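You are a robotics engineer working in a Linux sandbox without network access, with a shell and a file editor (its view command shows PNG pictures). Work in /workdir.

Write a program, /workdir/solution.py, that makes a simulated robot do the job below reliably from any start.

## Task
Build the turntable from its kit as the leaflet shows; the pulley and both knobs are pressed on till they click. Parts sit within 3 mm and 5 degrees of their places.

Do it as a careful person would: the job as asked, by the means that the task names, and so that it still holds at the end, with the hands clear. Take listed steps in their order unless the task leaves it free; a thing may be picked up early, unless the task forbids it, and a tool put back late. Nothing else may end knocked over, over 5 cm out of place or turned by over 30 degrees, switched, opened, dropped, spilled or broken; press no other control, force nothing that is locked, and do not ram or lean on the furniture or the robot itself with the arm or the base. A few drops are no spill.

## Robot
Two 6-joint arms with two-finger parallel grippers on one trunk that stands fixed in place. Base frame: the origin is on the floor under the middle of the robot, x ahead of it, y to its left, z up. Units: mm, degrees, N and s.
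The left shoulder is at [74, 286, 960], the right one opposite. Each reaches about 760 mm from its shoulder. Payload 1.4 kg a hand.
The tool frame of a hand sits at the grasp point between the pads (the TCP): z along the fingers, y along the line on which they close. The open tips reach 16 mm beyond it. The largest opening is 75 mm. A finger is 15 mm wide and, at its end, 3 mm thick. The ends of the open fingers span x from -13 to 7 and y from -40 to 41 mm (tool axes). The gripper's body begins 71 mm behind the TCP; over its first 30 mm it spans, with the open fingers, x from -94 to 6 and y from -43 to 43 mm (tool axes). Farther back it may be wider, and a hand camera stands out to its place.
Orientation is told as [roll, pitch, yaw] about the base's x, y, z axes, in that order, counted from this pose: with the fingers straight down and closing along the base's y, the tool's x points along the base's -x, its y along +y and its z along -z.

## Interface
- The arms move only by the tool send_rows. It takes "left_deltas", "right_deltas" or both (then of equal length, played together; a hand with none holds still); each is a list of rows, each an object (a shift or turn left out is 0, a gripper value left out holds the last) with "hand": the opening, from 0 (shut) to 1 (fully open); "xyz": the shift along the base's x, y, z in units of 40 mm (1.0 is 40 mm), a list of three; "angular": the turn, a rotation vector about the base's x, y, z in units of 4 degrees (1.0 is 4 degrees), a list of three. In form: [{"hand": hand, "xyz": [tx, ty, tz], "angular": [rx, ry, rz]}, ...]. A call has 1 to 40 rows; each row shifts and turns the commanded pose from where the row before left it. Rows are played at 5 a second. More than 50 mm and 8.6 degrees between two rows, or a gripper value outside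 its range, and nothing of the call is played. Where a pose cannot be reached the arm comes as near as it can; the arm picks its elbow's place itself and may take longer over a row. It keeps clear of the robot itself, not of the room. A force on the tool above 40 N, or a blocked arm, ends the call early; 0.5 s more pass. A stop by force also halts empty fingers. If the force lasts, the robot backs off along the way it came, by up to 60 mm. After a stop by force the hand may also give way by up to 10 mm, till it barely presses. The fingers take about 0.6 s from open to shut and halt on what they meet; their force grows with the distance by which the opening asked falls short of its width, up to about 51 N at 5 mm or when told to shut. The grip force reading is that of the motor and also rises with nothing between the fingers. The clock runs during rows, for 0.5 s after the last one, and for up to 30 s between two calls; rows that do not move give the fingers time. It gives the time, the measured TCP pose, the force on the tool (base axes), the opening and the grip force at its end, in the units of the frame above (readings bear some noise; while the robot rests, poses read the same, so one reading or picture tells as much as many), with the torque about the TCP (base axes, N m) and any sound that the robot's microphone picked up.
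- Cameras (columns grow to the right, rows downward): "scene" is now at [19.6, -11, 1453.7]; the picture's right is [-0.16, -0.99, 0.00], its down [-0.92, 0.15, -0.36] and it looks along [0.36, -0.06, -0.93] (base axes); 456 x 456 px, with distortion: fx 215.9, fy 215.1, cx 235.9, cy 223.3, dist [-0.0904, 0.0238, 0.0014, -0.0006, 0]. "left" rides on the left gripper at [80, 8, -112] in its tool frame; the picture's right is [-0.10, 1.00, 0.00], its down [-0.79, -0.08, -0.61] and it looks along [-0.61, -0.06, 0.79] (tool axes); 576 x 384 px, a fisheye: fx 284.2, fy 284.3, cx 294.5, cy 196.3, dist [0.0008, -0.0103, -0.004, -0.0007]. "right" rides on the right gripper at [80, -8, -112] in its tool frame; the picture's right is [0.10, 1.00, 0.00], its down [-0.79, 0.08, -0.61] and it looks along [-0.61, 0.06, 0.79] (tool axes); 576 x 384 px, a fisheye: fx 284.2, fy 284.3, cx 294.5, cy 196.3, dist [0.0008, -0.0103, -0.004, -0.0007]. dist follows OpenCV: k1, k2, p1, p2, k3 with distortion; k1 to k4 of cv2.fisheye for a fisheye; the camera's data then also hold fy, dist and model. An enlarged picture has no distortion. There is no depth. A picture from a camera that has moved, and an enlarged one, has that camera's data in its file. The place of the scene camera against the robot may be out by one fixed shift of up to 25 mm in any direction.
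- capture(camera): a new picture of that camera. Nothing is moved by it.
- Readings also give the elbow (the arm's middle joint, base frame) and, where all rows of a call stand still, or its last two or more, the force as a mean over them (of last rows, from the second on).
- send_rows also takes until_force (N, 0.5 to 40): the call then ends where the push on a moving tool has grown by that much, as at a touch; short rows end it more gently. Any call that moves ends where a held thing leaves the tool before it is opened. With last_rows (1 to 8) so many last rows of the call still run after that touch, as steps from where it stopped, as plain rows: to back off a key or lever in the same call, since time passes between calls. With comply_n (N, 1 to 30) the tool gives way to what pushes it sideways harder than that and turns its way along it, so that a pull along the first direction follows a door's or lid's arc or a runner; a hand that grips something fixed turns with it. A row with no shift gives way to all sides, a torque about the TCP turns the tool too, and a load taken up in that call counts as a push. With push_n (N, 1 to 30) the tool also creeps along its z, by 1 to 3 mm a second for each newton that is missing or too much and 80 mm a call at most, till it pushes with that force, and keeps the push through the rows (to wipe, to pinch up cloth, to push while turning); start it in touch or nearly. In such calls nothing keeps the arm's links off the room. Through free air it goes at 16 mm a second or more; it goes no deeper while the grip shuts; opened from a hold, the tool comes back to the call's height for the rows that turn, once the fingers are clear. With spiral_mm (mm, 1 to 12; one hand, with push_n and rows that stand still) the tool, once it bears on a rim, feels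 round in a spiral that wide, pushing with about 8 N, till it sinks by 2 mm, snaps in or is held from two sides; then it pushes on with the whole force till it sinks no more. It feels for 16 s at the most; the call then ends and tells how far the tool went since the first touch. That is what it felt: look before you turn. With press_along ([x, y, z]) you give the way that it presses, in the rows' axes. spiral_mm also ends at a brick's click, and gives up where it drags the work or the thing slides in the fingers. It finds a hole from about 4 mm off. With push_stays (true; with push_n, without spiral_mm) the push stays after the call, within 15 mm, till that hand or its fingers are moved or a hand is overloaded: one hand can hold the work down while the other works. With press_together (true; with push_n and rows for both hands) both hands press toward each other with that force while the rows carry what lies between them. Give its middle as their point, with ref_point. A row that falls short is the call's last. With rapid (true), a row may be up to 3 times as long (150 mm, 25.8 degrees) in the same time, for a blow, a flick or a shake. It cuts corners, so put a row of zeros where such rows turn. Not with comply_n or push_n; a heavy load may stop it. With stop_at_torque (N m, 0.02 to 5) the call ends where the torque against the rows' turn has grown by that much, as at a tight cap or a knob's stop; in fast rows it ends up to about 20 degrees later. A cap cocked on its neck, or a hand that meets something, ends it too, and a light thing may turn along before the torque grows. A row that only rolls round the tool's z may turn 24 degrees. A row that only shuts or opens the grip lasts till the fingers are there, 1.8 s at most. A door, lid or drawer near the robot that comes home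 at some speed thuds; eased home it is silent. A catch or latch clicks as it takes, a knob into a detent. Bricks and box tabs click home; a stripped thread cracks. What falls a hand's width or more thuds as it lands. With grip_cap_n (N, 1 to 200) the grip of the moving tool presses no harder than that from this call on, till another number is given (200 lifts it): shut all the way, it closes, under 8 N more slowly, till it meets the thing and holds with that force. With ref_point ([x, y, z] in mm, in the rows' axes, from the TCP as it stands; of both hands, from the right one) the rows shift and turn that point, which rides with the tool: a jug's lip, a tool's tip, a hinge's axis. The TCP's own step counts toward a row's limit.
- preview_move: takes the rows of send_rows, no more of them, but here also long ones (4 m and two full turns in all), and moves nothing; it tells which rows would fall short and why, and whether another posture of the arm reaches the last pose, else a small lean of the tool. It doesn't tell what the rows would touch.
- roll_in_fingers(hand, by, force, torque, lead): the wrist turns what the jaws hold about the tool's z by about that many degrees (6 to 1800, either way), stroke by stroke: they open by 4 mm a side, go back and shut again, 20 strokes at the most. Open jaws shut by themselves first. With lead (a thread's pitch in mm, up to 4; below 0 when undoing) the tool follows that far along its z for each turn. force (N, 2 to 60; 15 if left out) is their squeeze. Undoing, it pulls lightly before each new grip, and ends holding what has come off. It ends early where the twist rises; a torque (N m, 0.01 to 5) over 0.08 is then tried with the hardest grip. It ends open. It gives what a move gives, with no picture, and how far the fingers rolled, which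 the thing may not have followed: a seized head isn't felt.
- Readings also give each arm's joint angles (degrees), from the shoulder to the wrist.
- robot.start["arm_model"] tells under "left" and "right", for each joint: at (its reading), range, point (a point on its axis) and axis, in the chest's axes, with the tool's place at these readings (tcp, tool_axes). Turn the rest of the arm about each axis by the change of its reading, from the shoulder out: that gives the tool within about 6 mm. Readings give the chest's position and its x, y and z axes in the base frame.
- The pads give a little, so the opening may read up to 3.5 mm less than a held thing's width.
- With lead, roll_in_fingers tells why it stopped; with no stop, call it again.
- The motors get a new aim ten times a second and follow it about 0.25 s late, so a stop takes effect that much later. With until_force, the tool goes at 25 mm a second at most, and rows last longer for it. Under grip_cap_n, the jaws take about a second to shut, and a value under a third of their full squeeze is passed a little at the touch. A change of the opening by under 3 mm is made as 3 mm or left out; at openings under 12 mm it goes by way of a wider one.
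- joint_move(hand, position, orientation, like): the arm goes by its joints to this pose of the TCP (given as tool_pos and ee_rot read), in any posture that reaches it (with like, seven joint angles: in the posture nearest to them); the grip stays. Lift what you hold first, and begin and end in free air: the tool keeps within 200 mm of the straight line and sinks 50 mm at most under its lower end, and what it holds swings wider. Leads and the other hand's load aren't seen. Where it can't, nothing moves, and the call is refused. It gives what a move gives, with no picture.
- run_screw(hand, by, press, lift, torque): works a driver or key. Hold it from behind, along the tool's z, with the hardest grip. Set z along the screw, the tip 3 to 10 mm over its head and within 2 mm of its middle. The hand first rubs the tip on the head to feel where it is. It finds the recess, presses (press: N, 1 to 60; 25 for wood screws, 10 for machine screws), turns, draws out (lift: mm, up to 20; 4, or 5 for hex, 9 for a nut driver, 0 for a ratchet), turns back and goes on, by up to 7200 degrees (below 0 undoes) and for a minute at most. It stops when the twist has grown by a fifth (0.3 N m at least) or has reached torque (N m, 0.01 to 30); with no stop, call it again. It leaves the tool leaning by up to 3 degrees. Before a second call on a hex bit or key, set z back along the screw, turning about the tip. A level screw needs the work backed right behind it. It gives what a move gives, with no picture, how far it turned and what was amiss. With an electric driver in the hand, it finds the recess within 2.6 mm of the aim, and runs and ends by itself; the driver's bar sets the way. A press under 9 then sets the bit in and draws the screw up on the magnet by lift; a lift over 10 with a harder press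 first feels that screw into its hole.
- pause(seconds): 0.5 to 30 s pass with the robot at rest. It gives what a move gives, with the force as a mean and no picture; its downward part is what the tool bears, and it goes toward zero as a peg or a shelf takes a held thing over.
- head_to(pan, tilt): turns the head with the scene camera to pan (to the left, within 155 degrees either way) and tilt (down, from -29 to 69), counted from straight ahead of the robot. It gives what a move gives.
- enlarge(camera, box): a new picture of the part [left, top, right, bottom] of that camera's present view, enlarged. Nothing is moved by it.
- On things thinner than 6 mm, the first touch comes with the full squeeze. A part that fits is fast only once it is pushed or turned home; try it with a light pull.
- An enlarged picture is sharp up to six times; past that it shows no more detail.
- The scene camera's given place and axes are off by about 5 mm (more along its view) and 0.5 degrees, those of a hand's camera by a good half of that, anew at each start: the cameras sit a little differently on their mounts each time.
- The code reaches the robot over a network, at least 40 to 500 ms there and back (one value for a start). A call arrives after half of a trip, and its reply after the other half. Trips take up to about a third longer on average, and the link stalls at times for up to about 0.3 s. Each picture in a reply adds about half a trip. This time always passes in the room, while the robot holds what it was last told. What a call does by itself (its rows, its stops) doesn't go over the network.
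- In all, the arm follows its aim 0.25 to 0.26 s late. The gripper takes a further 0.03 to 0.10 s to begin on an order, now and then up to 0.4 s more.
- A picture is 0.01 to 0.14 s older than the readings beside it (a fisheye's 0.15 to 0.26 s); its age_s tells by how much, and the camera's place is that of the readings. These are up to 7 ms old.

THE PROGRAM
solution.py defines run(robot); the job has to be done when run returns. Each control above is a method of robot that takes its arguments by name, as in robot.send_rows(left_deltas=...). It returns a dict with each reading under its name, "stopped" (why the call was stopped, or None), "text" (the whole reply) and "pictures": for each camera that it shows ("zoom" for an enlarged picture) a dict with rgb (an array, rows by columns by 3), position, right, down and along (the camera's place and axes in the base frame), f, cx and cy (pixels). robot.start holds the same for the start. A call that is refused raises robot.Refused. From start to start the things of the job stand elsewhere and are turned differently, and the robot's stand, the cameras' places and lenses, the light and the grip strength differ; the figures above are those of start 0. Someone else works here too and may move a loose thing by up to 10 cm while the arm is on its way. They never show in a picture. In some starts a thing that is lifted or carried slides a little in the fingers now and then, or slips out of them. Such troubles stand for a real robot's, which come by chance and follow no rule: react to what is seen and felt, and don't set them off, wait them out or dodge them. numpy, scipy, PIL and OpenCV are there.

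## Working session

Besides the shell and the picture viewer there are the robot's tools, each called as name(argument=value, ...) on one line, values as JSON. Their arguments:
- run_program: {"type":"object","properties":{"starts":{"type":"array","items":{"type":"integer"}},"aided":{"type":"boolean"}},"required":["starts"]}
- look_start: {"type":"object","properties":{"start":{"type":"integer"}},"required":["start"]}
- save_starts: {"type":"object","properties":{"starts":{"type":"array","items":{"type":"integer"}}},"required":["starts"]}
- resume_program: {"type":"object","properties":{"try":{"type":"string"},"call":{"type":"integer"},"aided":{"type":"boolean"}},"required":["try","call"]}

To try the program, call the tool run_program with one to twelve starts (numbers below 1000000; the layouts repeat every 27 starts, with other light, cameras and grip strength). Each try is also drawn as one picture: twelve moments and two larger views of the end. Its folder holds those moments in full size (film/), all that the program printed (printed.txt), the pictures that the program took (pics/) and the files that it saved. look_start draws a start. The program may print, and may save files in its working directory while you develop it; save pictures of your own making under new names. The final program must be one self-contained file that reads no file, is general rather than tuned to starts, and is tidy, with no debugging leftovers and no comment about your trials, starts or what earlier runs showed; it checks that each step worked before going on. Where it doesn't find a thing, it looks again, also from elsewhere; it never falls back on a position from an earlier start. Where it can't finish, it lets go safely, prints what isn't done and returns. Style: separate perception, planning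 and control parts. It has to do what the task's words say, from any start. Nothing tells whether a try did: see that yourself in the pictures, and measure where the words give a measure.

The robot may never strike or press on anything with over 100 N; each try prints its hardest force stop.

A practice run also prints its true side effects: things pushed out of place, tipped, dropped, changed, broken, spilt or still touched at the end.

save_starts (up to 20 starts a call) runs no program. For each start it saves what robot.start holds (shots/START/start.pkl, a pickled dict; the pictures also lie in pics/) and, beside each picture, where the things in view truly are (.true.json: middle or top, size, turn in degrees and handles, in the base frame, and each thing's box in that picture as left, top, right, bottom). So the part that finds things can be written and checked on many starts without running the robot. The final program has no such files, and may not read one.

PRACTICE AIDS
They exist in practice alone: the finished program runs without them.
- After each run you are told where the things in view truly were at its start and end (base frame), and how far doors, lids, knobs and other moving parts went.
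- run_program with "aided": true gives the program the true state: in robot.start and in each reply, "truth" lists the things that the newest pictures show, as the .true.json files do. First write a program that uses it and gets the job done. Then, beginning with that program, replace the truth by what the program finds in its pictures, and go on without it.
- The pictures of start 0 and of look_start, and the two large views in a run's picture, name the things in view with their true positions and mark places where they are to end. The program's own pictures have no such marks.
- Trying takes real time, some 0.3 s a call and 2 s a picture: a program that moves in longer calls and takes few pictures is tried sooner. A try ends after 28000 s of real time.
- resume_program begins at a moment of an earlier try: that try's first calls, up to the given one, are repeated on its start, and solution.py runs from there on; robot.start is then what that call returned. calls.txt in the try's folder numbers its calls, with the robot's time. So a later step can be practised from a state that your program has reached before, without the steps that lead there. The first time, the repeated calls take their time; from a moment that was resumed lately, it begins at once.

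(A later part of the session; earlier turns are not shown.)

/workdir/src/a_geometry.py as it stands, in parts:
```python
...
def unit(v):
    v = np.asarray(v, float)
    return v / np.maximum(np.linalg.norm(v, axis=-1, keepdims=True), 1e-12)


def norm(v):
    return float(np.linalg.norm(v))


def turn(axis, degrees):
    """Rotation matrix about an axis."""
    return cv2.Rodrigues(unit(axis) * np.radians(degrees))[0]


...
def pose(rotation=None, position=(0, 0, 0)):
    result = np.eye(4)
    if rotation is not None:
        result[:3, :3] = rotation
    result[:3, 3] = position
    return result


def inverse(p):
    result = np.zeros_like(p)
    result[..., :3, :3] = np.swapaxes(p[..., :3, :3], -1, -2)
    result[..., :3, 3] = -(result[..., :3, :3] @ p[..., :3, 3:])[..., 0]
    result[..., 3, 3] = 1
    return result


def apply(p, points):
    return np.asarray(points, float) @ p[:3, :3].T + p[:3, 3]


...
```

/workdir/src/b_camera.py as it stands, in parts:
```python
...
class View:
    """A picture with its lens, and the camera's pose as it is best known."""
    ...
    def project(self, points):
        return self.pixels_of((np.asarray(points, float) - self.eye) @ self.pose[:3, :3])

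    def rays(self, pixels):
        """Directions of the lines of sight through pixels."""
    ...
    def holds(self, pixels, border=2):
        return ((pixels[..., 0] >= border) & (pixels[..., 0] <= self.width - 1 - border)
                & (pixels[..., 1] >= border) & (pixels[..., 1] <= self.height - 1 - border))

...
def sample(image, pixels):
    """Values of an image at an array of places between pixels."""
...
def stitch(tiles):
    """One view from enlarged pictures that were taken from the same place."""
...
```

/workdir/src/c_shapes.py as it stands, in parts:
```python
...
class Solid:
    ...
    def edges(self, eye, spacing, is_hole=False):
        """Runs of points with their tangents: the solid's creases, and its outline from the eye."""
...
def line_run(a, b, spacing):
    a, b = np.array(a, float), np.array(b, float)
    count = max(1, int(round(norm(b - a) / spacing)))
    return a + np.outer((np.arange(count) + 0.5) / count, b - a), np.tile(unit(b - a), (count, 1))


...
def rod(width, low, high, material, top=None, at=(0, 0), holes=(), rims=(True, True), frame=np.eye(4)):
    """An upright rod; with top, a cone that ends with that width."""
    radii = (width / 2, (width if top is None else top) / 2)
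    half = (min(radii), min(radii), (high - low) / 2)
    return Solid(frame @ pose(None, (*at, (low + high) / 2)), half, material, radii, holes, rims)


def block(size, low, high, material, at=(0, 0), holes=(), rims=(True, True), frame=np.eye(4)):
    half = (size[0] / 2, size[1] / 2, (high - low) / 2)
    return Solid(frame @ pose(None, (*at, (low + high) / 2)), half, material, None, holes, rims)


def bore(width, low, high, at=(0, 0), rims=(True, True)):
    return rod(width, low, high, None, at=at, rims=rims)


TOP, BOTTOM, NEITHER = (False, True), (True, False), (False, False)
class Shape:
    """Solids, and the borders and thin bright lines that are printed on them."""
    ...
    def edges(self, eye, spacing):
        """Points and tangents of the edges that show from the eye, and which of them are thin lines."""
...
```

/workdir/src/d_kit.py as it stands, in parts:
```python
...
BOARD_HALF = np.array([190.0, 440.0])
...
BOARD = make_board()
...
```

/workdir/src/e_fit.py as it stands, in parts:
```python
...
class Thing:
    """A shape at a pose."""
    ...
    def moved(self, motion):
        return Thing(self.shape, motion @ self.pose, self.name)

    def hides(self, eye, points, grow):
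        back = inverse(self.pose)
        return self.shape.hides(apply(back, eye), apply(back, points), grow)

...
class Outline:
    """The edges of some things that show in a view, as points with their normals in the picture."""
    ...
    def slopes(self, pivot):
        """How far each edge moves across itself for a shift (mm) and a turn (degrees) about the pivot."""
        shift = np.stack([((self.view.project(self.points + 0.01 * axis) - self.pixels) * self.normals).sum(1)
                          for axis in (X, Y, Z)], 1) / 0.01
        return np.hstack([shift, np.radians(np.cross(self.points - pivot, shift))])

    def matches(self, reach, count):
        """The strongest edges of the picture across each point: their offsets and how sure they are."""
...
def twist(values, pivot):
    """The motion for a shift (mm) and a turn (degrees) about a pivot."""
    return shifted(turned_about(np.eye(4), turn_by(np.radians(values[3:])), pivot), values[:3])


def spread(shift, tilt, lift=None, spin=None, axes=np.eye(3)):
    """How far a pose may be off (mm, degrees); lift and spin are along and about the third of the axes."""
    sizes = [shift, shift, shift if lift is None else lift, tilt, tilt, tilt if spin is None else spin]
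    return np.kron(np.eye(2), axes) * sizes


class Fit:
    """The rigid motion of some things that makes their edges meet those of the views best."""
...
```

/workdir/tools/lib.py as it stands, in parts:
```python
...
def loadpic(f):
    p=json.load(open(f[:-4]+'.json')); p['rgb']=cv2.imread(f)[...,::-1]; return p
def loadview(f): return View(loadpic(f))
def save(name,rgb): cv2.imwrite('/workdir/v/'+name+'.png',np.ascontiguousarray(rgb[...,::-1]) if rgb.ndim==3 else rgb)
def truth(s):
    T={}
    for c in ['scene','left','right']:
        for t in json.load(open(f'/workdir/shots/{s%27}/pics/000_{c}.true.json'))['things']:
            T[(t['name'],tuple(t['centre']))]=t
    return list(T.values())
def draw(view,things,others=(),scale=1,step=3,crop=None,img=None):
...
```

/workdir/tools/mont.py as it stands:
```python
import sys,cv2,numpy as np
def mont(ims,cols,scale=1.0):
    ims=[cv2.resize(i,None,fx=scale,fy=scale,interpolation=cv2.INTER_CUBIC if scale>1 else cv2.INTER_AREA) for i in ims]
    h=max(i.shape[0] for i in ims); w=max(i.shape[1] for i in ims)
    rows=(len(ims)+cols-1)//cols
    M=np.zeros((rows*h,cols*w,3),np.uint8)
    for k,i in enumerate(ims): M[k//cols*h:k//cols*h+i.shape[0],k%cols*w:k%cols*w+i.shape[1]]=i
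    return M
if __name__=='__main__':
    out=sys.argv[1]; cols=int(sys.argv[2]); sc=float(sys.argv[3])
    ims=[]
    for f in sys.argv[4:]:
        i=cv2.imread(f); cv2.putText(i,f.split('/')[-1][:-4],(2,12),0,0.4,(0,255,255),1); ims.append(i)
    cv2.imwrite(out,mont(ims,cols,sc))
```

```bash
cd /workdir
cat > /tmp/a.py <<'E'
import sys; sys.path.insert(0,'tools')
from lib import *
ims=[]
for s in (0,13,7,25):
  C=pickle.load(open(f'runs/007_start{s}/cal.pkl','rb'))
  for i,c in enumerate(C):
    for n,z in c['zooms']:
        im=cv2.resize(z['rgb'],(180,180),interpolation=cv2.INTER_AREA); cv2.putText(im,f'{s}:{i} {n}',(2,12),0,0.45,(255,255,0),1); ims.append((n,im))
ims.sort(key=lambda a:a[0])
save('m',mont([i for n,i in ims],10))
G=pickle.load(open('runs/007_start0/grip.pkl','rb'))
save('m2',mont([g['zooms'][0]['rgb'][::-1,::-1] for g in G],3,0.8))
E
python3 /tmp/a.py
```

```text
(no output)
```

View /workdir/v/m.png

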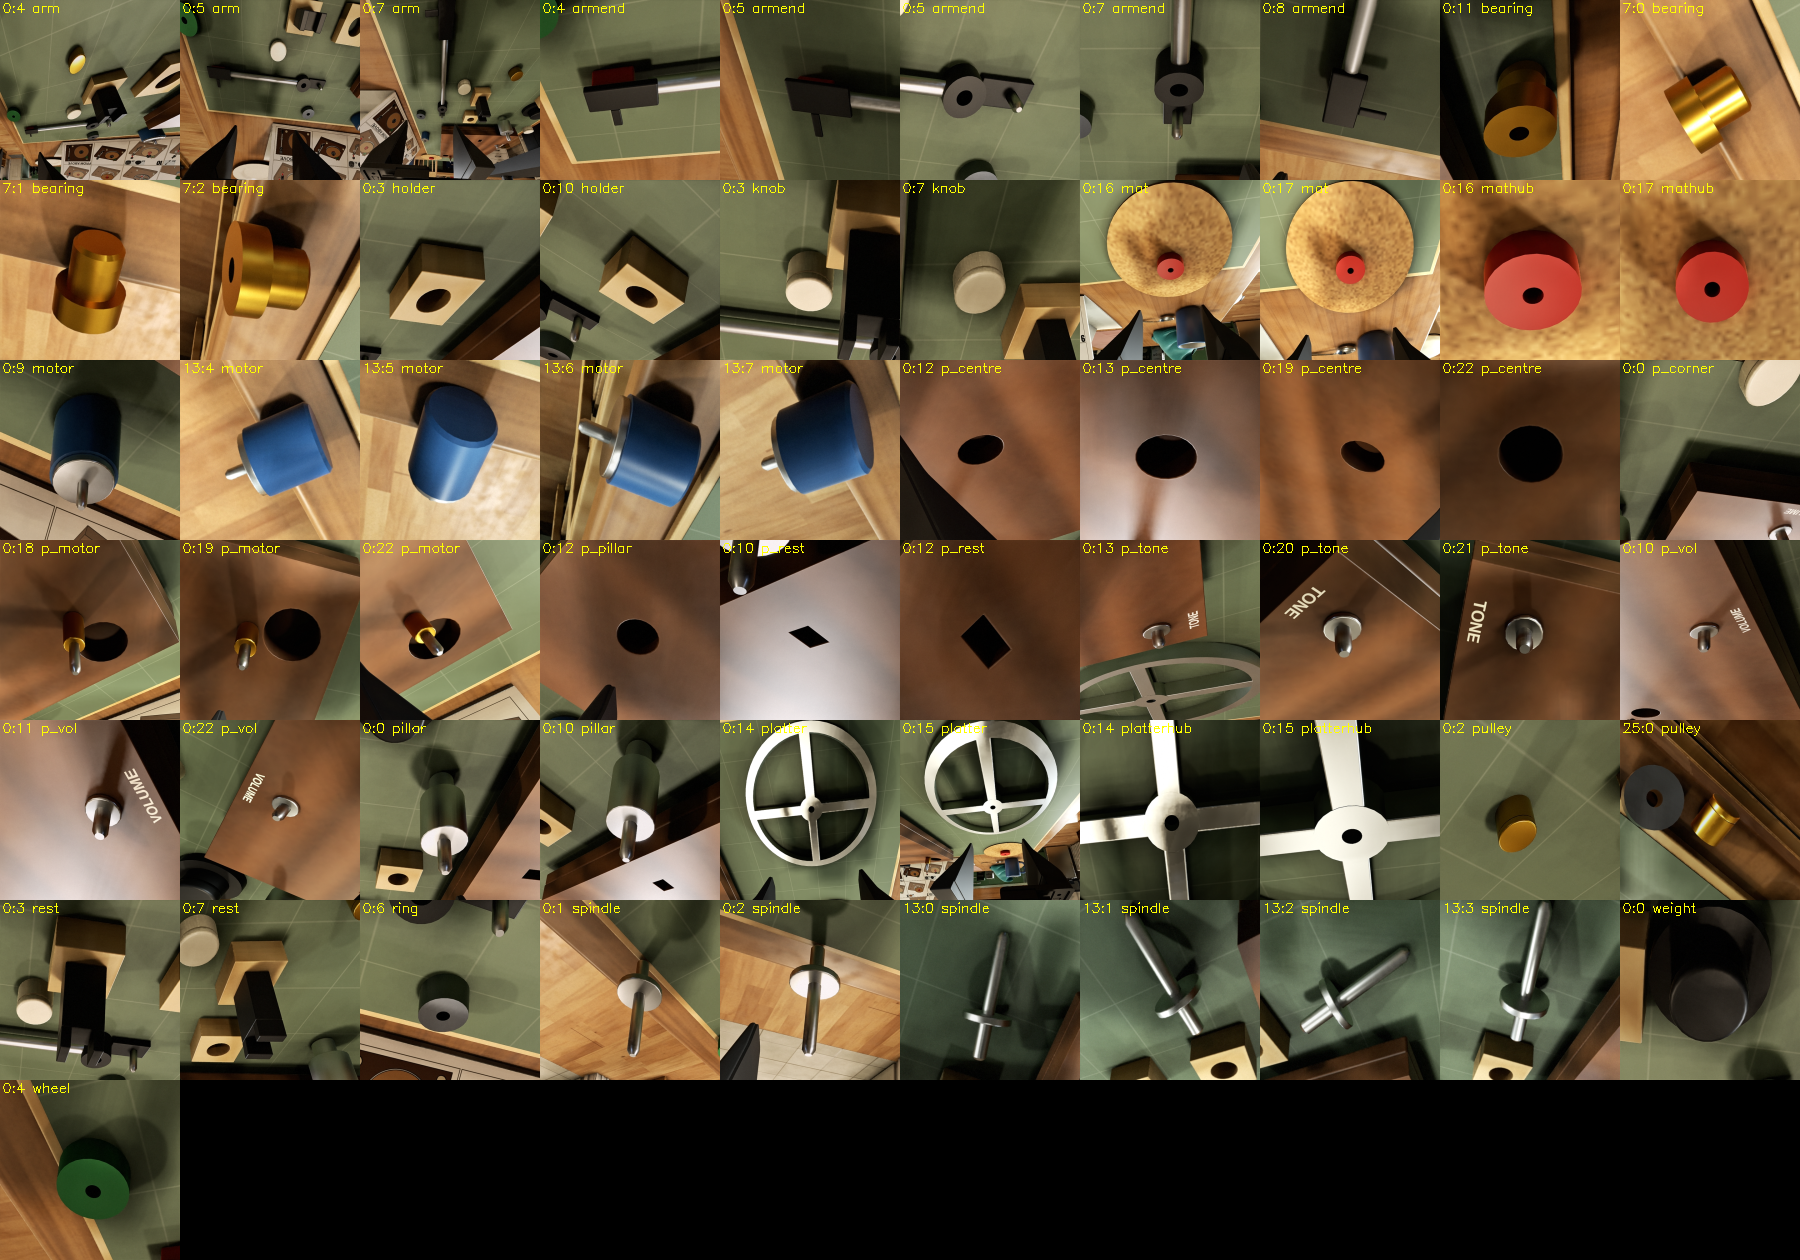

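View /workdir/v/m2.png

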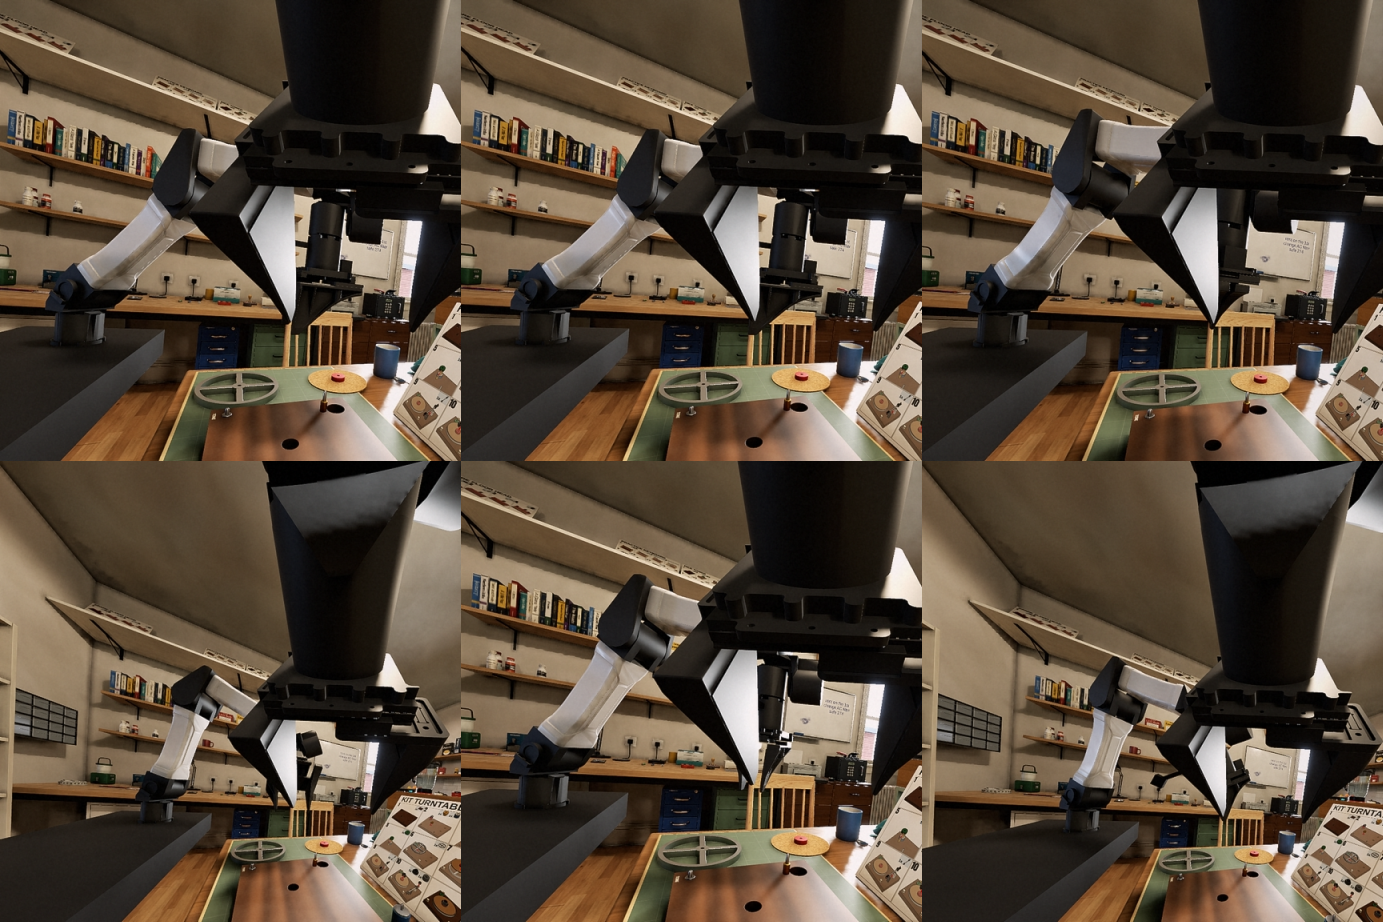

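```bash
cd /workdir; cat > tools/cal.py <<'E'
from lib import *
def raw_edges(shape,eye,spacing):
    runs=[run for solid in shape.solids for run in solid.edges(eye,spacing)]+[line_run(a,b,spacing) for a,b in shape.borders]
    n=sum(len(r[0]) for r in runs); runs+=[line_run(a,b,2*spacing) for a,b in shape.lines]
    p,t=(np.concatenate(c) for c in zip(*runs)); return p,t,np.arange(len(p))>=n
def calibrate(make,P,obs,free=None,widths=(6,5,4,3,3,2,2,1.5,1.2,1,1,1),psig=2.0,spacing=0.517,others=None):
    """obs: list of [views,pose,doubt]"""
    free=list(P) if free is None else free; n=len(free); P=dict(P); P0=dict(P)
    states=[np.zeros(6) for _ in obs]; pose0=[o[1] for o in obs]
    for w in widths:
        sh=make(**P); pert=[make(**{**P,k:P[k]+1e-6}) for k in free]
        H=np.eye(n+6*len(obs)); g=np.zeros(len(H)); H[:n,:n]/=psig**2; g[:n]=[(P0[k]-P[k])/psig**2 for k in free]
        for i,(views,T,doubt) in enumerate(obs):
            idx=np.r_[0:n,n+6*i:n+6*i+6]; g[idx[n:]]=-states[i]
            for v in views:
                eye=apply(inverse(T),v.eye); sp=spacing*(1 if v.focal[0]>500 and norm(eye)<500 else 4)
                p,t,thin=raw_edges(sh,eye,sp); W=apply(T,p)
                k=np.flatnonzero(v.holds(v.project(W),4)&(unit(W-v.eye)@v.pose[:3,2]>0.55)); k=k[~sh.hides(eye,p[k])]
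                if v.covered is not None: k=k[~v.covered(v,W[k])]
                if not len(k): continue
                o=Outline.__new__(Outline); o.view=v;o.points=W[k];o.thin=thin[k];o.pixels=v.project(W[k]);o.normals=unit(v.project(W[k]+.05*t[k]@T[:3,:3].T)-o.pixels)[:,::-1]*(1,-1)
                J=np.array([((v.project(apply(T,raw_edges(q,eye,sp)[0][k]))-o.pixels)*o.normals).sum(1)/1e-6 for q in pert]).T.reshape(len(k),n)
                J=np.hstack([J,o.slopes(apply(T,sh.middle))@doubt])
                ww=w if sp==spacing else max(0.8,w/3)
                pl,tr=o.matches(int(3*ww+1),4); s=tr**2*np.exp(-.5*(pl/ww)**2); s/=((s.sum(1)+.2)*ww**2)[:,None]
                H[np.ix_(idx,idx)]+=J.T@(J*s.sum(1)[:,None]); g[idx]+=J.T@(s*pl).sum(1)
        d=np.linalg.solve(H,g)
        for j,k in enumerate(free): P[k]+=d[j]
        for i,o in enumerate(obs):
            states[i]=states[i]+d[n+6*i:n+6*i+6]; o[1]=twist(o[2]@states[i],apply(pose0[i],sh.middle))@pose0[i]
    sd=np.sqrt(np.diag(np.linalg.inv(H)))
    print('  '.join(f'{k}={P[k]:.2f}'+(f'(±{sd[j]:.1f})' if sd[j]>.08 else '') for j,k in enumerate(free)))
    return P
GM=np.zeros((384,576),np.uint8); cv2.fillPoly(GM,[(np.array([[292,196],[236,285],[140,365],[180,500],[590,500],[615,370],[478,196],[455,300],[455,405],[380,405],[380,370],[300,358]])/1.3).astype(np.int32)],1)
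def calviews(s):
    out=[]
    for c in pickle.load(open(f'/workdir/runs/007_start{s}/cal.pkl','rb')):
        v=View(c['pic']); v.pose=c['pose']; v.covered=lambda v,p: sample(GM,v.project(p))>0
        zs=[]
        for n,z in c['zooms']: z=View(z); z.pose=v.pose; z.name=n; zs.append(z)
        out.append([v]+zs)
    return out
def boardof(s):
    B=np.array([t for t in truth(s) if 'board' in t['name']][0]['centre'],float); B[2]=759; return B
E
cat > /tmp/a.py <<'E'
import sys; sys.path.insert(0,'tools')
from cal import *
F=pose(turn(Z,-90),[-20,0,0])
def pin(w,lo,hi,ch,tip,at,F): return [rod(w,lo,hi-ch,'s',at=at,frame=F,rims=BOTTOM),rod(w,hi-ch,hi,'s',top=tip,at=at,frame=F,rims=TOP)]
def make(top,L,W,mx,my,md,cx,cy,cd,px,py,pd,rx,ry,ra,rb,tx,ty,vx,vy,wd,wh,sd,sh,ch,tip,ix,iy,idm,ih,ipd,iph,itip,bw,bz,h1x,h1y,h1w,h1h,h1d,h2x,h2y,h2a,h2b,h2h,h3x,h3y,h3w,h3h,h3d):
    x,y=BOARD_HALF-bw; c=[(-x,-y,0),(x,-y,0),(x,y,0),(-x,y,0)]
    H=[rod(d,top-18,top,None,at=a,rims=TOP,frame=F) for d,a in((md,(mx,my)),(cd,(cx,cy)),(pd,(px,py)))]+[block((ra,rb),top-14,top,None,(rx,ry),rims=TOP,frame=F)]
    S=[block((L,W),12,top,'wood',rims=TOP,holes=H,frame=F),block(2*BOARD_HALF,-9,bz,'p',rims=TOP)]
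    for a in((tx,ty),(vx,vy)): S+=[rod(wd,top,top+wh,'s',at=a,frame=F)]+pin(sd,top+wh,top+sh,ch,tip,a,F)
    S+=[rod(idm,top,top+ih,'s',at=(ix,iy),frame=F)]+pin(ipd,top+ih,top+iph,ch,itip,(ix,iy),F)
    S+=[block((h1w,h1w),0,h1h,'p',(h1x,h1y),[bore(h1d,0,h1h,(h1x,h1y),TOP)]),block((h2a,h2b),0,h2h,'p',(h2x,h2y)),block((h3w,h3w),0,h3h,'p',(h3x,h3y),[bore(h3d,0,h3h,(h3x,h3y),TOP)])]
    return Shape(S,[(c[k-1],c[k]) for k in range(4)],BOARD.lines)
P=dict(top=40.5,L=300.01,W=230.01,mx=-110,my=85,md=33,cx=-36,cy=-11,cd=23,px=108,py=62,pd=17,rx=108,ry=-20,ra=17,rb=12,tx=-130,ty=-90,vx=72,vy=-90,wd=14,wh=2,sd=6,sh=13,ch=2,tip=3,ix=-108,iy=60,idm=12,ih=20,ipd=6,iph=36,itip=3,bw=5,bz=-0.5,h1x=15,h1y=-200,h1w=36,h1h=20,h1d=17,h2x=15,h2y=-270,h2a=34,h2b=36,h2h=15,h3x=-130,h3y=-270,h3w=38,h3h=24,h3d=10)
V=calviews(0); obs=[[v,np.eye(4),spread(5,1)] for v in V]
P=calibrate(make,P,obs)
for o in obs:
    for v in o[0]: v.pose=inverse(o[1])@v.pose
pickle.dump([v[0].pose for v in V],open('v/calposes0.pkl','wb'))
th=Thing(make(**P),np.eye(4))
Zs=[z for v in V for z in v[1:] if z.name in('p_motor','p_tone','holder')]
save('m',mont([draw(z,[th],step=2) for z in Zs],4,0.8))
E
python3 /tmp/a.py
```

```text
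top=39.88  L=300.46  W=230.12  mx=-109.85  my=84.76  md=32.86  cx=-35.13  cy=-11.95  cd=23.01  px=108.21  py=62.08  pd=17.05  rx=108.10  ry=-20.05  ra=17.00  rb=11.30  tx=-129.68  ty=-91.81  vx=72.01  vy=-92.11  wd=13.45  wh=1.57  sd=5.82  sh=11.81  ch=2.09(±0.1)  tip=3.68  ix=-107.12  iy=59.91  idm=11.78  ih=18.09  ipd=5.96  iph=36.41  itip=3.05  bw=5.82  bz=-1.28  h1x=15.19  h1y=-200.28  h1w=35.96  h1h=18.12  h1d=17.74  h2x=15.24  h2y=-270.39  h2a=29.93  h2b=35.89  h2h=18.08  h3x=-130.21  h3y=-270.24  h3w=35.72  h3h=24.08  h3d=9.03(±0.3)
```

View /workdir/v/m.png

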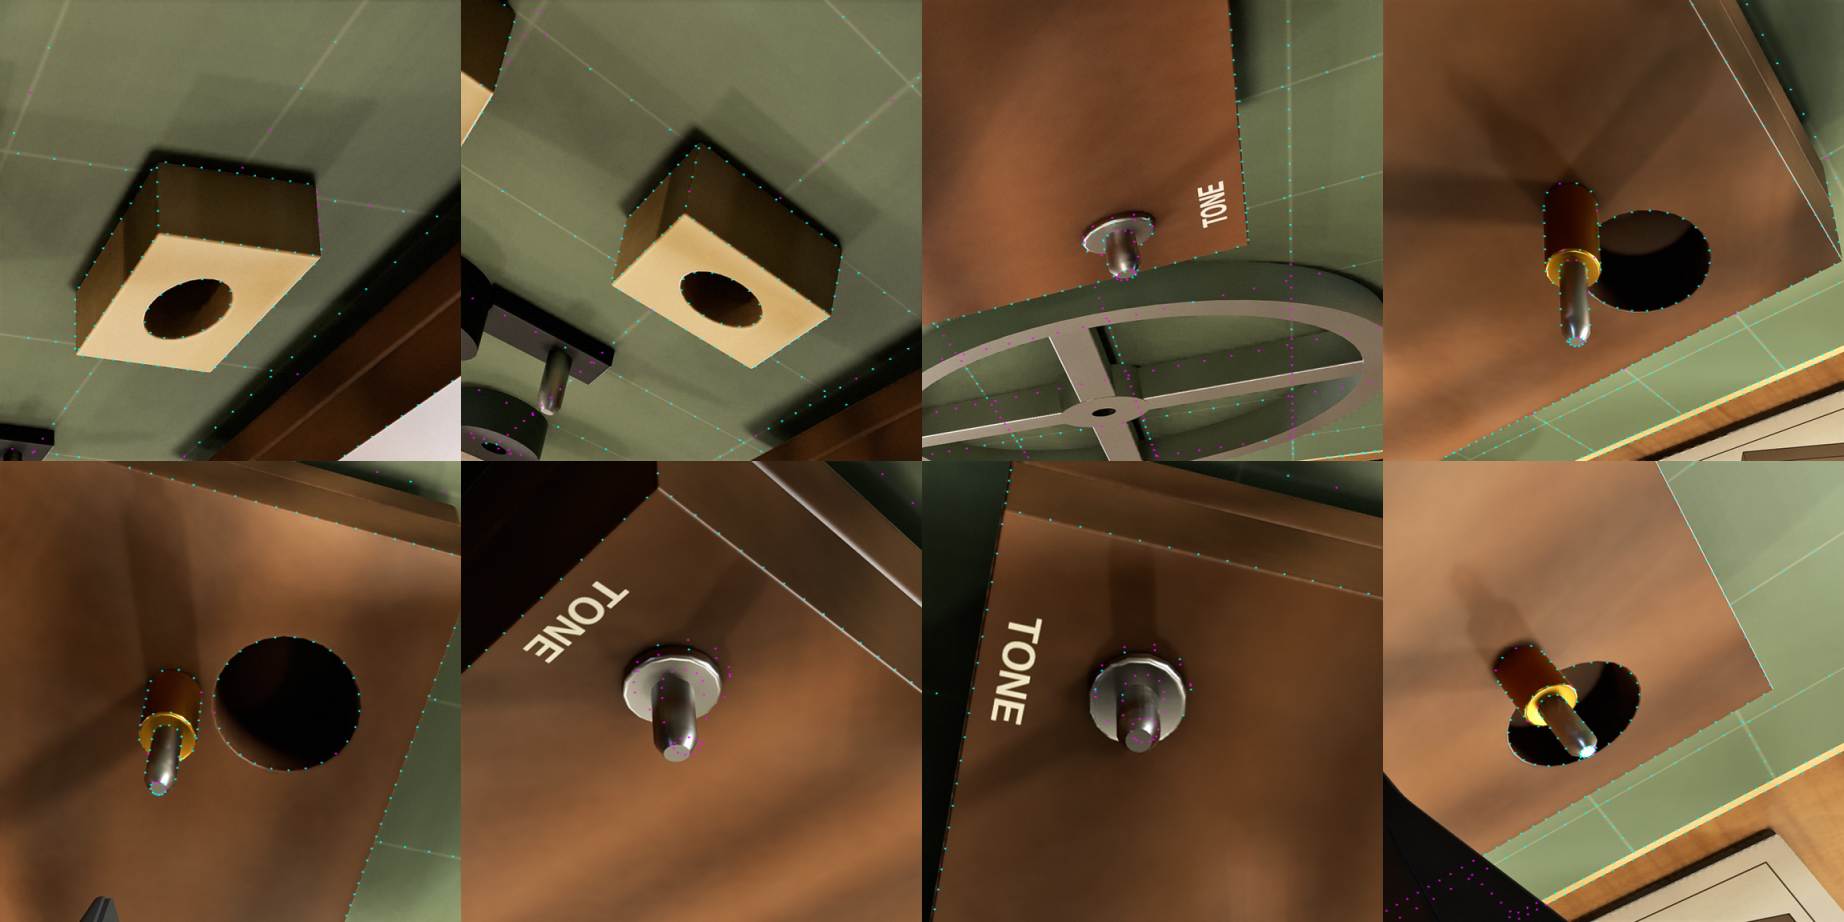

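```bash
cd /workdir; cat > /tmp/b.py <<'E'
import sys; sys.path.insert(0,'tools')
from cal import *
def shift(v,z):
    z.pose=z.told; v.pose=v.told
    n=z.width//3; G=np.stack(np.meshgrid(np.arange(n)*3+1.,np.arange(n)*3+1.),-1)
    px=v.project(z.eye+z.rays(G)*200)
    if not v.holds(px).all(): return
    a=sample(v.rgb.astype(np.float32).mean(2),px); k=z.focal[0]/v.focal[0]
    b=sample(cv2.GaussianBlur(z.rgb.astype(np.float32).mean(2),(0,0),0.7*k),G)
    W=np.eye(2,3,dtype=np.float32); cc,W=cv2.findTransformECC(b,a,W,cv2.MOTION_AFFINE)
    c=np.array([n/2,n/2,1]); return np.r_[px[n//2,n//2],k,(W@c-c[:2])*3/k,(W[0,0]-1)*100,(W[1,1]-1)*100,cc,norm(z.eye-v.eye),a.mean()/b.mean()]
r=[shift(v[0],z) for v in calviews(0) for z in v[1:]]; r=np.array([x for x in r if x is not None]); print(r[::4]); print(np.median(r,0))
for s in (1,7):
  v=loadview(sorted(glob.glob(f'runs/006_start{s}/pics/*scene.png'))[-1])
  r=np.array([shift(v,loadview(f)) for f in sorted(glob.glob(f'runs/006_start{s}/pics/*zoom.png'))]); print(np.median(r,0),r.std(0))
E
python3 /tmp/b.py
```

```text
[[355.97 104.38   3.95  -0.03  -0.     0.14  -0.36   0.99   0.     0.99]
 [338.1   92.73   4.69  -0.32   0.03  -1.12  -0.39   0.98   0.     1.  ]
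 [389.09  65.64   4.32   0.04   0.1    0.61   1.52   0.98   0.     0.99]
 [410.14 115.47   4.7   -0.14  -0.14   0.18  -0.23   0.99   0.     1.01]
 [319.11  92.15   5.27  -0.04  -0.31  -0.83   0.55   0.99   0.     0.96]
 [294.99  69.11   4.99   0.19   0.09   0.01  -0.65   0.99   0.     0.89]
 [287.89  86.61   5.26  -0.05  -0.15   0.4   -0.37   0.98   0.     0.98]
 [116.48 173.87   3.93   0.22  -0.13   0.18   0.37   0.98   0.     1.03]]
[296.8  105.54   4.67  -0.01  -0.1    0.14  -0.05   0.98   0.     0.99]
[227.8  159.23   5.73   0.05   0.08   0.22   0.15   0.97   0.     1.11] [76.99 21.62  0.04  0.14  0.06  0.24  0.24  0.01  0.    0.07]
[274.34 157.13   5.39   0.06   0.07   0.04   0.08   0.97   0.     1.05] [81.86 23.12  0.04  0.07  0.1   0.37  0.37  0.01  0.    0.06]
```

```bash
cd /workdir; sed -i 's/sh=13,ch=2,tip=3/sh=14,ch=3,tip=3/; s/wd=14,wh=2/wd=14,wh=1.8/; s/ty=-90,vx=72,vy=-90/ty=-92,vx=72,vy=-92/; s/top=40.5/top=40/; s/bw=5,bz=-0.5/bw=6,bz=-1/; s/h1h=20/h1h=18/; s/h2a=34/h2a=30/; s/h2h=15/h2h=18/; s/h3w=38/h3w=36/;s/cx=-36,cy=-11/cx=-35,cy=-12/' /tmp/a.py; python3 /tmp/a.py; cp /tmp/a.py tools/cal_plinth.py; cat > tools/cal_parts.py <<'E'
import sys; sys.path.insert(0,'tools')
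from cal import *
V={s:calviews(s) for s in (0,7,13,25)}
for v,p in zip(V[0],pickle.load(open('v/calposes0.pkl','rb'))):
    for x in v: x.pose=p
def pin(w,lo,hi,ch,tip,at=(0,0)): return [rod(w,lo,hi-ch,'s',at=at,rims=BOTTOM),rod(w,hi-ch,hi,'s',top=tip,at=at,rims=TOP)]
def peg(w,hi,ch,tip): return [rod(tip,0,ch,'s',top=w,rims=BOTTOM),rod(w,ch,hi,'s',rims=TOP)]
ALONG=pose(turn(Y,90))
M={
'bearing':(lambda w,h,ch,tip,W,b: peg(w,h,ch,tip)+[rod(W,h,30,'s',holes=[bore(b,12,30,rims=TOP)])],dict(w=22,h=18,ch=2,tip=19.5,W=32,b=9)),
'motor':(lambda w,h,ch,tip,cw,chh,s,c2,t2: peg(w,h,ch,tip)+[rod(cw,h,chh,'s')]+pin(s,chh,46,c2,t2),dict(w=32,h=31,ch=2,tip=29,cw=28,chh=34,s=6,c2=3,t2=3)),
'spindle':(lambda w,h,ch,tip,W,h2,s,c2,t2: peg(w,h,ch,tip)+[rod(W,h,h2,'s')]+pin(s,h2,68,c2,t2),dict(w=8,h=20,ch=1,tip=7,W=28,h2=24,s=7,c2=3,t2=4)),
'pillar':(lambda w,h,ch,tip,W,h2,s,c2,t2: peg(w,h,ch,tip)+[rod(W,h,h2,'s')]+pin(s,h2,74,c2,t2),dict(w=16,h=16,ch=2,tip=13,W=28,h2=52,s=8,c2=3,t2=4)),
'knob':(lambda w,h,t,H: [rod(w,0,h,'s'),rod(w,h,H-1,'s',rims=NEITHER),rod(w,H-1,H,'s',top=t,rims=TOP)],dict(w=24,h=13,t=23,H=16)),
'pulley':(lambda w,h,t,H: [rod(w,0,h,'s'),rod(w,h,H-1,'s',rims=NEITHER),rod(w,H-1,H,'s',top=t,rims=TOP)],dict(w=16,h=13,t=15,H=17)),
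'wheel':(lambda w,h,b: [rod(w,0,h,'s',holes=[bore(b,0,h)])],dict(w=32,h=11,b=7)),
'ring':(lambda w,h,b: [rod(w,0,h,'s',holes=[bore(b,0,h)])],dict(w=26,h=14,b=7)),
'weight':(lambda w,h,W,t: [rod(w,0,h,'s'),rod(W,h,25,'s',rims=BOTTOM),rod(W,25,26,'s',top=t,rims=TOP)],dict(w=48,h=8,W=28,t=27)),
'mat':(lambda w,h,W,H,b: [rod(w,0,h,'s'),rod(W,h,H,'s',holes=[bore(b,0,H)])],dict(w=164,h=3,W=38,H=15,b=8)),
'platter':(lambda w,wi,H,hub,b,sw,sl,sh: [rod(w,0,H,'s',holes=[bore(wi,0,H)]),rod(hub,0,H,'s',holes=[bore(b,0,H)])]+[block((66,sw),sl,sh,'s',(44,0),frame=pose(turn(Z,90*k))) for k in range(4)],dict(w=170,wi=150,H=14,hub=28,b=8,sw=10,sl=0.01,sh=14)),
'rest':(lambda a,b,h,g,H: [block((a,b),18,h,'s')]+[block(((a-g)/2,b),h,H,'s',(k*(a+g)/4,0),rims=TOP) for k in(-1,1)],dict(a=22,b=14,h=58,g=12,H=68)),
'arm':(lambda W,H,b,tw,tz,t0,t1,th,px,pw,pH,h0,h1,hw,hz0,hz1,c0,c1,cw,lx,lw,ly,lz0,lz1: [rod(W,0,H,'s',holes=[bore(b,0,H)]),rod(tw,-h0,-12,'s',frame=pose(turn(X,-90),(0,0,tz))),block((t1,t0-11),0,th,'s',(0,(t0+11)/2))]+pin(pw,th,pH,3,3,(0,px))+[block((hw,h1-h0),hz0,hz1,'s',(0,-(h0+h1)/2)),block((cw,c1-c0),0,hz0,'s',(0,-(c0+c1)/2)),block((ly-8,lw),lz0,lz1,'s',((ly+8)/2,-lx))],
   dict(W=26,H=16,b=9,tw=9,tz=8,t0=42,t1=16,th=6,px=30,pw=6,pH=24,h0=130,h1=168,hw=20,hz0=10,hz1=14,c0=142,c1=164,cw=14,lx=156,lw=5,ly=26,lz0=11,lz1=13.5)),
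}
ims=[]
for n,(mk,P) in M.items():
    if len(sys.argv)>1 and n not in sys.argv: continue
    make=lambda **k: Shape(mk(**k)); sh=make(**P); obs=[]
    for s in V:
        Zs=[z for v in V[s] for z in v[1:] if z.name in(n,n+'hub',n+'end')]
        t=[t for t in truth(s) if t['name'].endswith(n)][-1]; c=t['centre']-boardof(s)
        for z in Zs:
            best=None
            for yaw in ([t['yaw']] if not t['tilt'] else range(0,360,15)):
                Rr=turn(Z,yaw)@turn(Y,t['tilt']); th=Thing(sh,pose(Rr,c-Rr@sh.middle))
                D=spread(1.5,0.3,0.3,1) if not t['tilt'] else spread(1.5,1,0.5,6)
                f=Fit([z],[th],D,slack=3)
                if best is None or f.score>best[0]: best=(f.score,th.moved(f.motion).pose)
            if n=='arm': best=(0,th.pose)
            obs.append([[z],best[1],spread(0.5,0.2,0.15,1) if not t['tilt'] else spread(0.5,1,0.3,1)])
    print(n,len(obs),end=': '); P=calibrate(make,P,obs,widths=(10,8,6,5,4,3,3,2,2,1.5,1.2,1,1,1))
    for o in obs[-(1 if n not in('arm','rest','spindle','pillar') else 2 if n!='arm' else 7):]:
        if o[0][0].name=='arm': continue
        ims.append(draw(o[0][0],[Thing(make(**P),o[1])],step=6,img=(255*(o[0][0].rgb/255)**.6).astype(np.uint8)))
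save('m',mont(ims,5 if len(ims)>9 else 3,0.65 if len(ims)>9 else 1))
E
python3 tools/cal_parts.py
```

```text
top=39.89  L=300.48  W=230.10  mx=-109.86  my=84.75  md=32.86  cx=-35.16  cy=-11.96  cd=23.01  px=108.22  py=62.07  pd=17.05  rx=108.12  ry=-20.06  ra=17.01  rb=11.30  tx=-128.66  ty=-92.21  vx=72.17  vy=-92.23  wd=13.97  wh=1.64  sd=5.81  sh=12.10  ch=2.06(±0.1)  tip=3.62  ix=-107.15  iy=59.89  idm=11.79  ih=18.09  ipd=5.96  iph=36.41  itip=3.05  bw=5.82  bz=-1.28  h1x=15.19  h1y=-200.28  h1w=35.96  h1h=18.11  h1d=17.74  h2x=15.24  h2y=-270.39  h2a=29.93  h2b=35.89  h2h=18.08  h3x=-130.20  h3y=-270.22  h3w=35.71  h3h=24.07  h3d=9.03(±0.3)
bearing 4: w=21.98  h=18.17  ch=1.56  tip=19.14  W=31.85  b=8.39
motor 5: w=32.02  h=30.20  ch=1.59  tip=29.13  cw=28.85  chh=33.57  s=4.94  c2=1.32(±0.1)  t2=3.65(±0.1)
spindle 6: w=7.67  h=21.31  ch=1.73(±0.8)  tip=7.90  W=27.81  h2=25.06  s=6.60  c2=3.44(±0.1)  t2=3.28(±0.1)
pillar 2: w=16.16(±0.1)  h=18.44(±0.1)  ch=1.51(±0.2)  tip=13.80(±0.2)  W=27.96  h2=51.80  s=7.95  c2=3.00(±0.1)  t2=4.12
knob 2: w=24.14  h=12.22  t=23.69  H=15.16
pulley 2: w=15.93  h=13.88  t=15.71  H=16.85
wheel 1: w=32.02  h=10.99  b=6.75
ring 1: w=25.95  h=14.04  b=6.83
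weight 1: w=48.00  h=8.23  W=29.85  t=28.53
mat 4: w=165.26(±0.1)  h=1.71(±0.1)  W=38.18  H=13.75(±0.1)  b=8.11
platter 4: w=169.48(±0.1)  wi=150.97  H=13.79  hub=30.16  b=7.79  sw=12.01  sl=0.10  sh=13.22
rest 2: a=21.97  b=13.93  h=54.87  g=9.65  H=65.06(±0.1)
arm 8: W=23.91  H=18.02  b=8.66  tw=8.66  tz=8.51  t0=41.09  t1=15.65  th=6.80  px=30.63  pw=5.98  pH=24.61(±0.1)  h0=130.27(±0.1)  h1=167.92(±0.1)  hw=17.32  hz0=11.04  hz1=14.60  c0=142.23(±0.1)  c1=163.87(±0.1)  cw=13.45(±0.1)  lx=153.67(±0.1)  lw=4.95  ly=24.23  lz0=13.07(±0.1)  lz1=14.46
```

View /workdir/v/m.png

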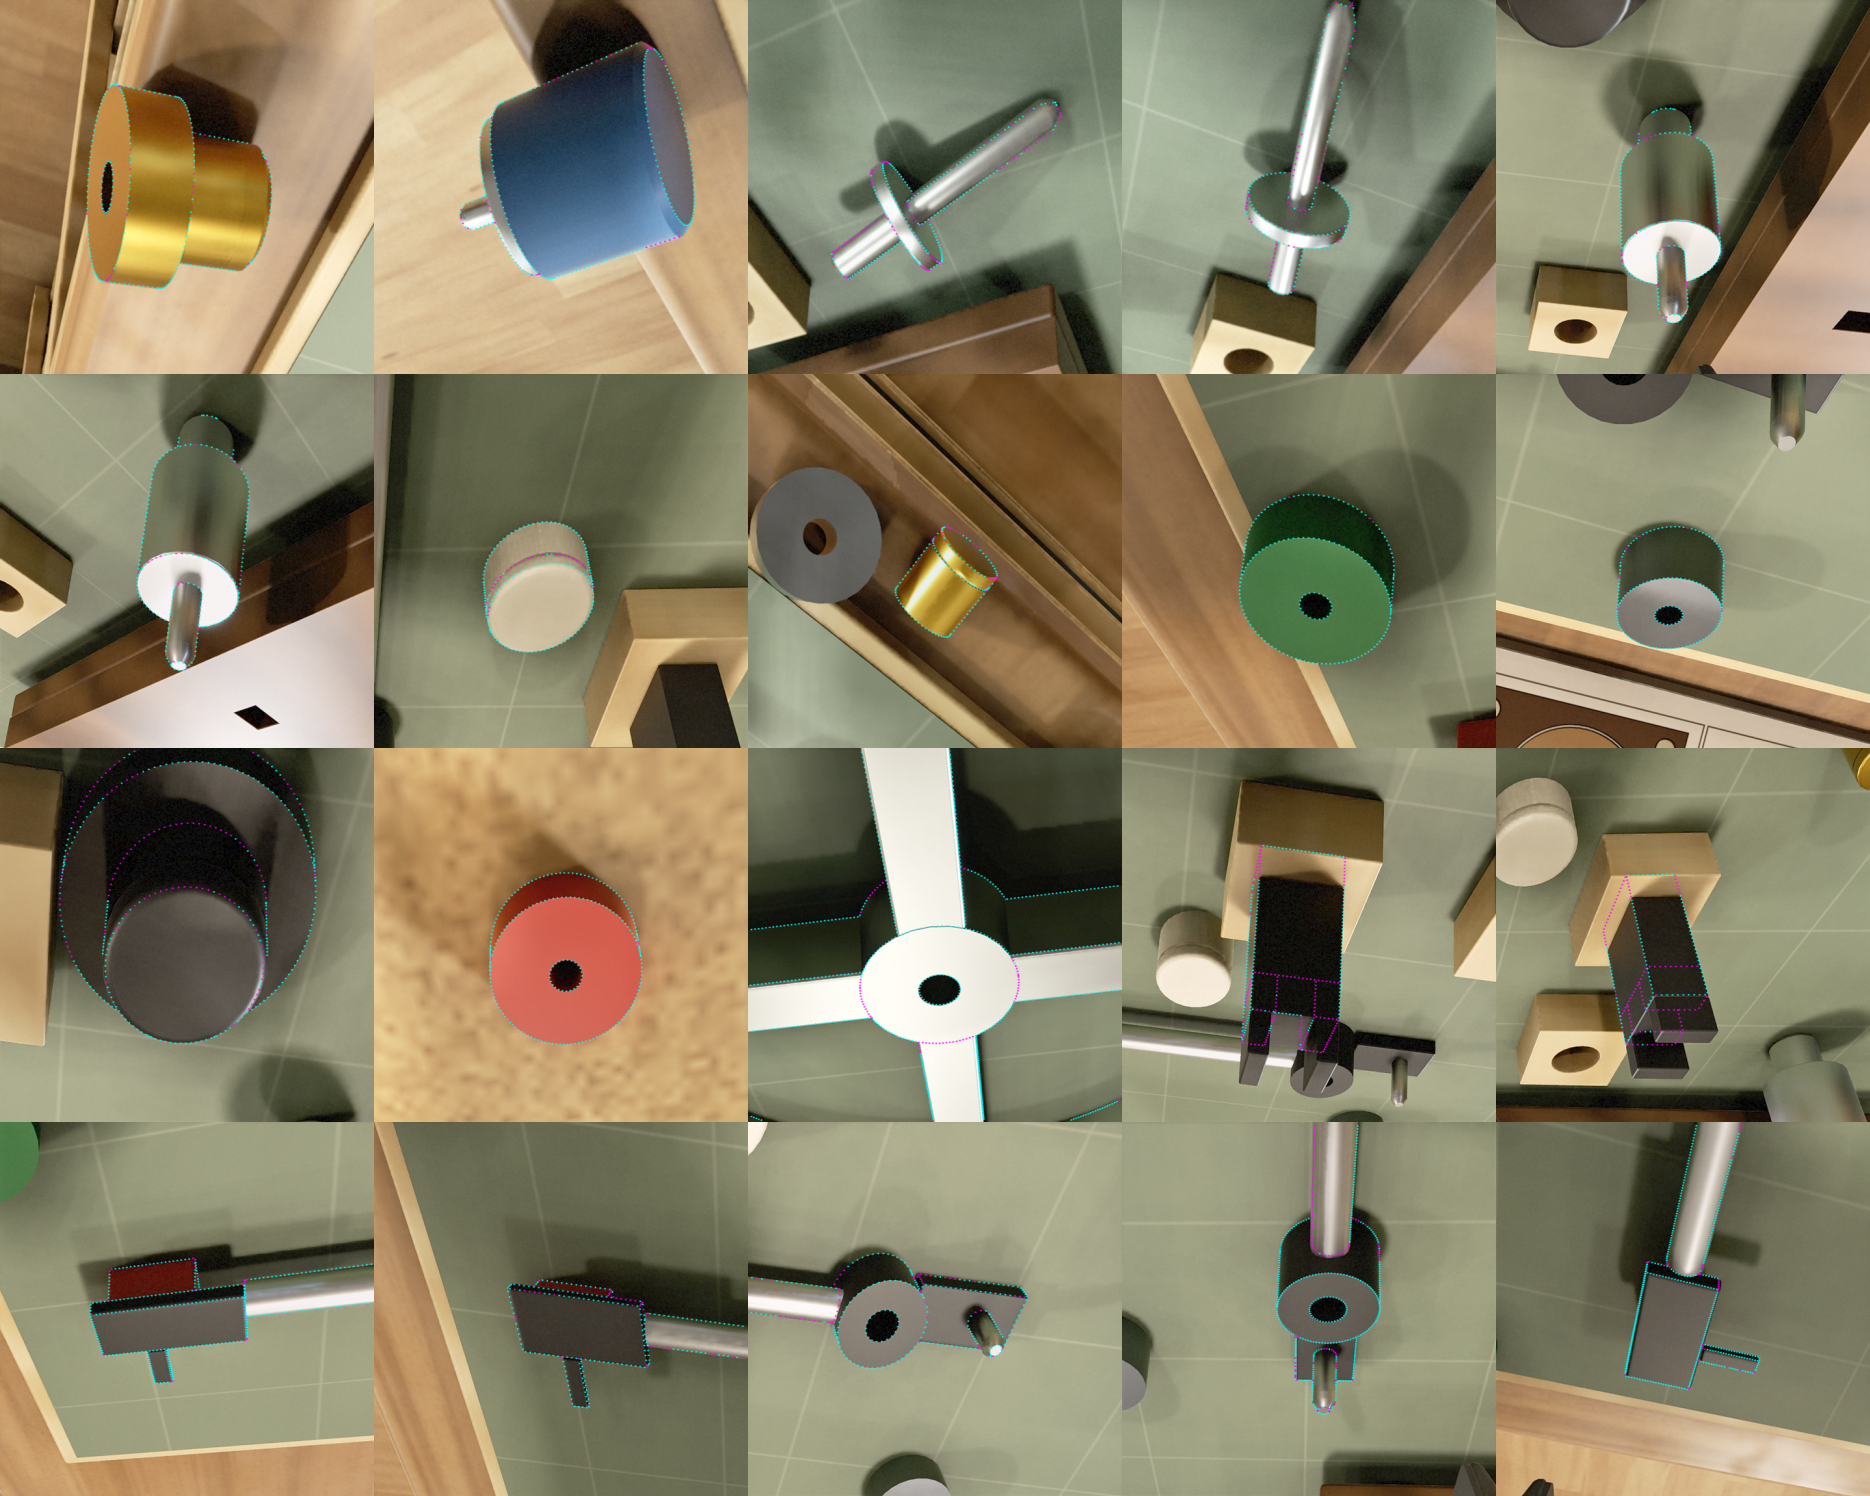

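```bash
cd /workdir; sed -i 's/tx=-130/tx=-128/; s/sh=14,ch=3/sh=12.5,ch=2.5/;s/ix=-108/ix=-107/' tools/cal_plinth.py; python3 tools/cal_plinth.py | cut -c150-400; python3 - <<'E'
s=open('tools/cal_parts.py').read()
s=s.replace("[block((a,b),18,h,'s')]","[block((.1,.1),0,18,'s',rims=NEITHER),block((a,b),lo,h,'s')]").replace("lambda a,b,h,g,H:","lambda a,b,h,g,H,lo:").replace("h=58,g=12,H=68","h=56,g=10,H=68,lo=18")
s=s.replace("dict(w=8,h=20,ch=1,tip=7,W=28,h2=24","dict(w=7.7,h=21,ch=.5,tip=7.7,W=28,h2=25").replace("h=31,ch=2,tip=29,cw=28,chh=34,s=6,c2=3,t2=3","h=30,ch=1.5,tip=29,cw=29,chh=34,s=5,c2=2,t2=2.6")
s=s.replace("dict(w=164,h=3,W=38,H=15,b=8)","dict(w=164,h=3,W=38,H=15,b=8)").replace("widths=(10,","free=['h','W','b'] if n=='mat' else None,widths=(10,")
s=s.replace("save('m',mont(ims,5 if len(ims)>9 else 3,0.65 if len(ims)>9 else 1))","""g=lambda s,n,k:(255*([z for v in V[s] for z in v[1:] if z.name==n][k].rgb/255)**.6).astype(np.uint8)
save('m',mont([ims[0],ims[-2],ims[-1],g(13,'spindle',0),g(0,'spindle',1),cv2.resize((255*(loadpic('runs/005_start0/pics/085_zoom.png')['rgb'][10:220,130:340]/255)**.5).astype(np.uint8),(576,576),interpolation=cv2.INTER_CUBIC)],3,0.85))""")
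open('tools/cal_parts.py','w').write(s)
E
python3 tools/cal_parts.py motor spindle mat rest
```

```text
a=17.00  rb=11.30  tx=-128.20  ty=-92.20  vx=72.20  vy=-92.25  wd=13.86  wh=1.72  sd=5.83  sh=12.18  ch=2.11  tip=3.60  ix=-107.12  iy=59.88  idm=11.79  ih=18.09  ipd=5.96  iph=36.42  itip=3.06  bw=5.81  bz=-1.28  h1x=15.19  h1y=-200.28  h1w=35.96  h1
motor 5: w=31.99  h=30.06  ch=1.55  tip=29.08  cw=28.56  chh=33.53  s=4.94  c2=1.39(±0.1)  t2=3.21(±0.1)
spindle 6: w=7.77  h=21.37  ch=0.93(±1.9)  tip=7.78  W=27.90  h2=25.13  s=6.48  c2=3.56(±0.1)  t2=3.46
mat 4: h=3.00  W=37.92  b=8.06
rest 2: a=21.97  b=13.93  h=56.39(±0.3)  g=12.07  H=68.05(±0.2)  lo=17.98(±0.3)
```

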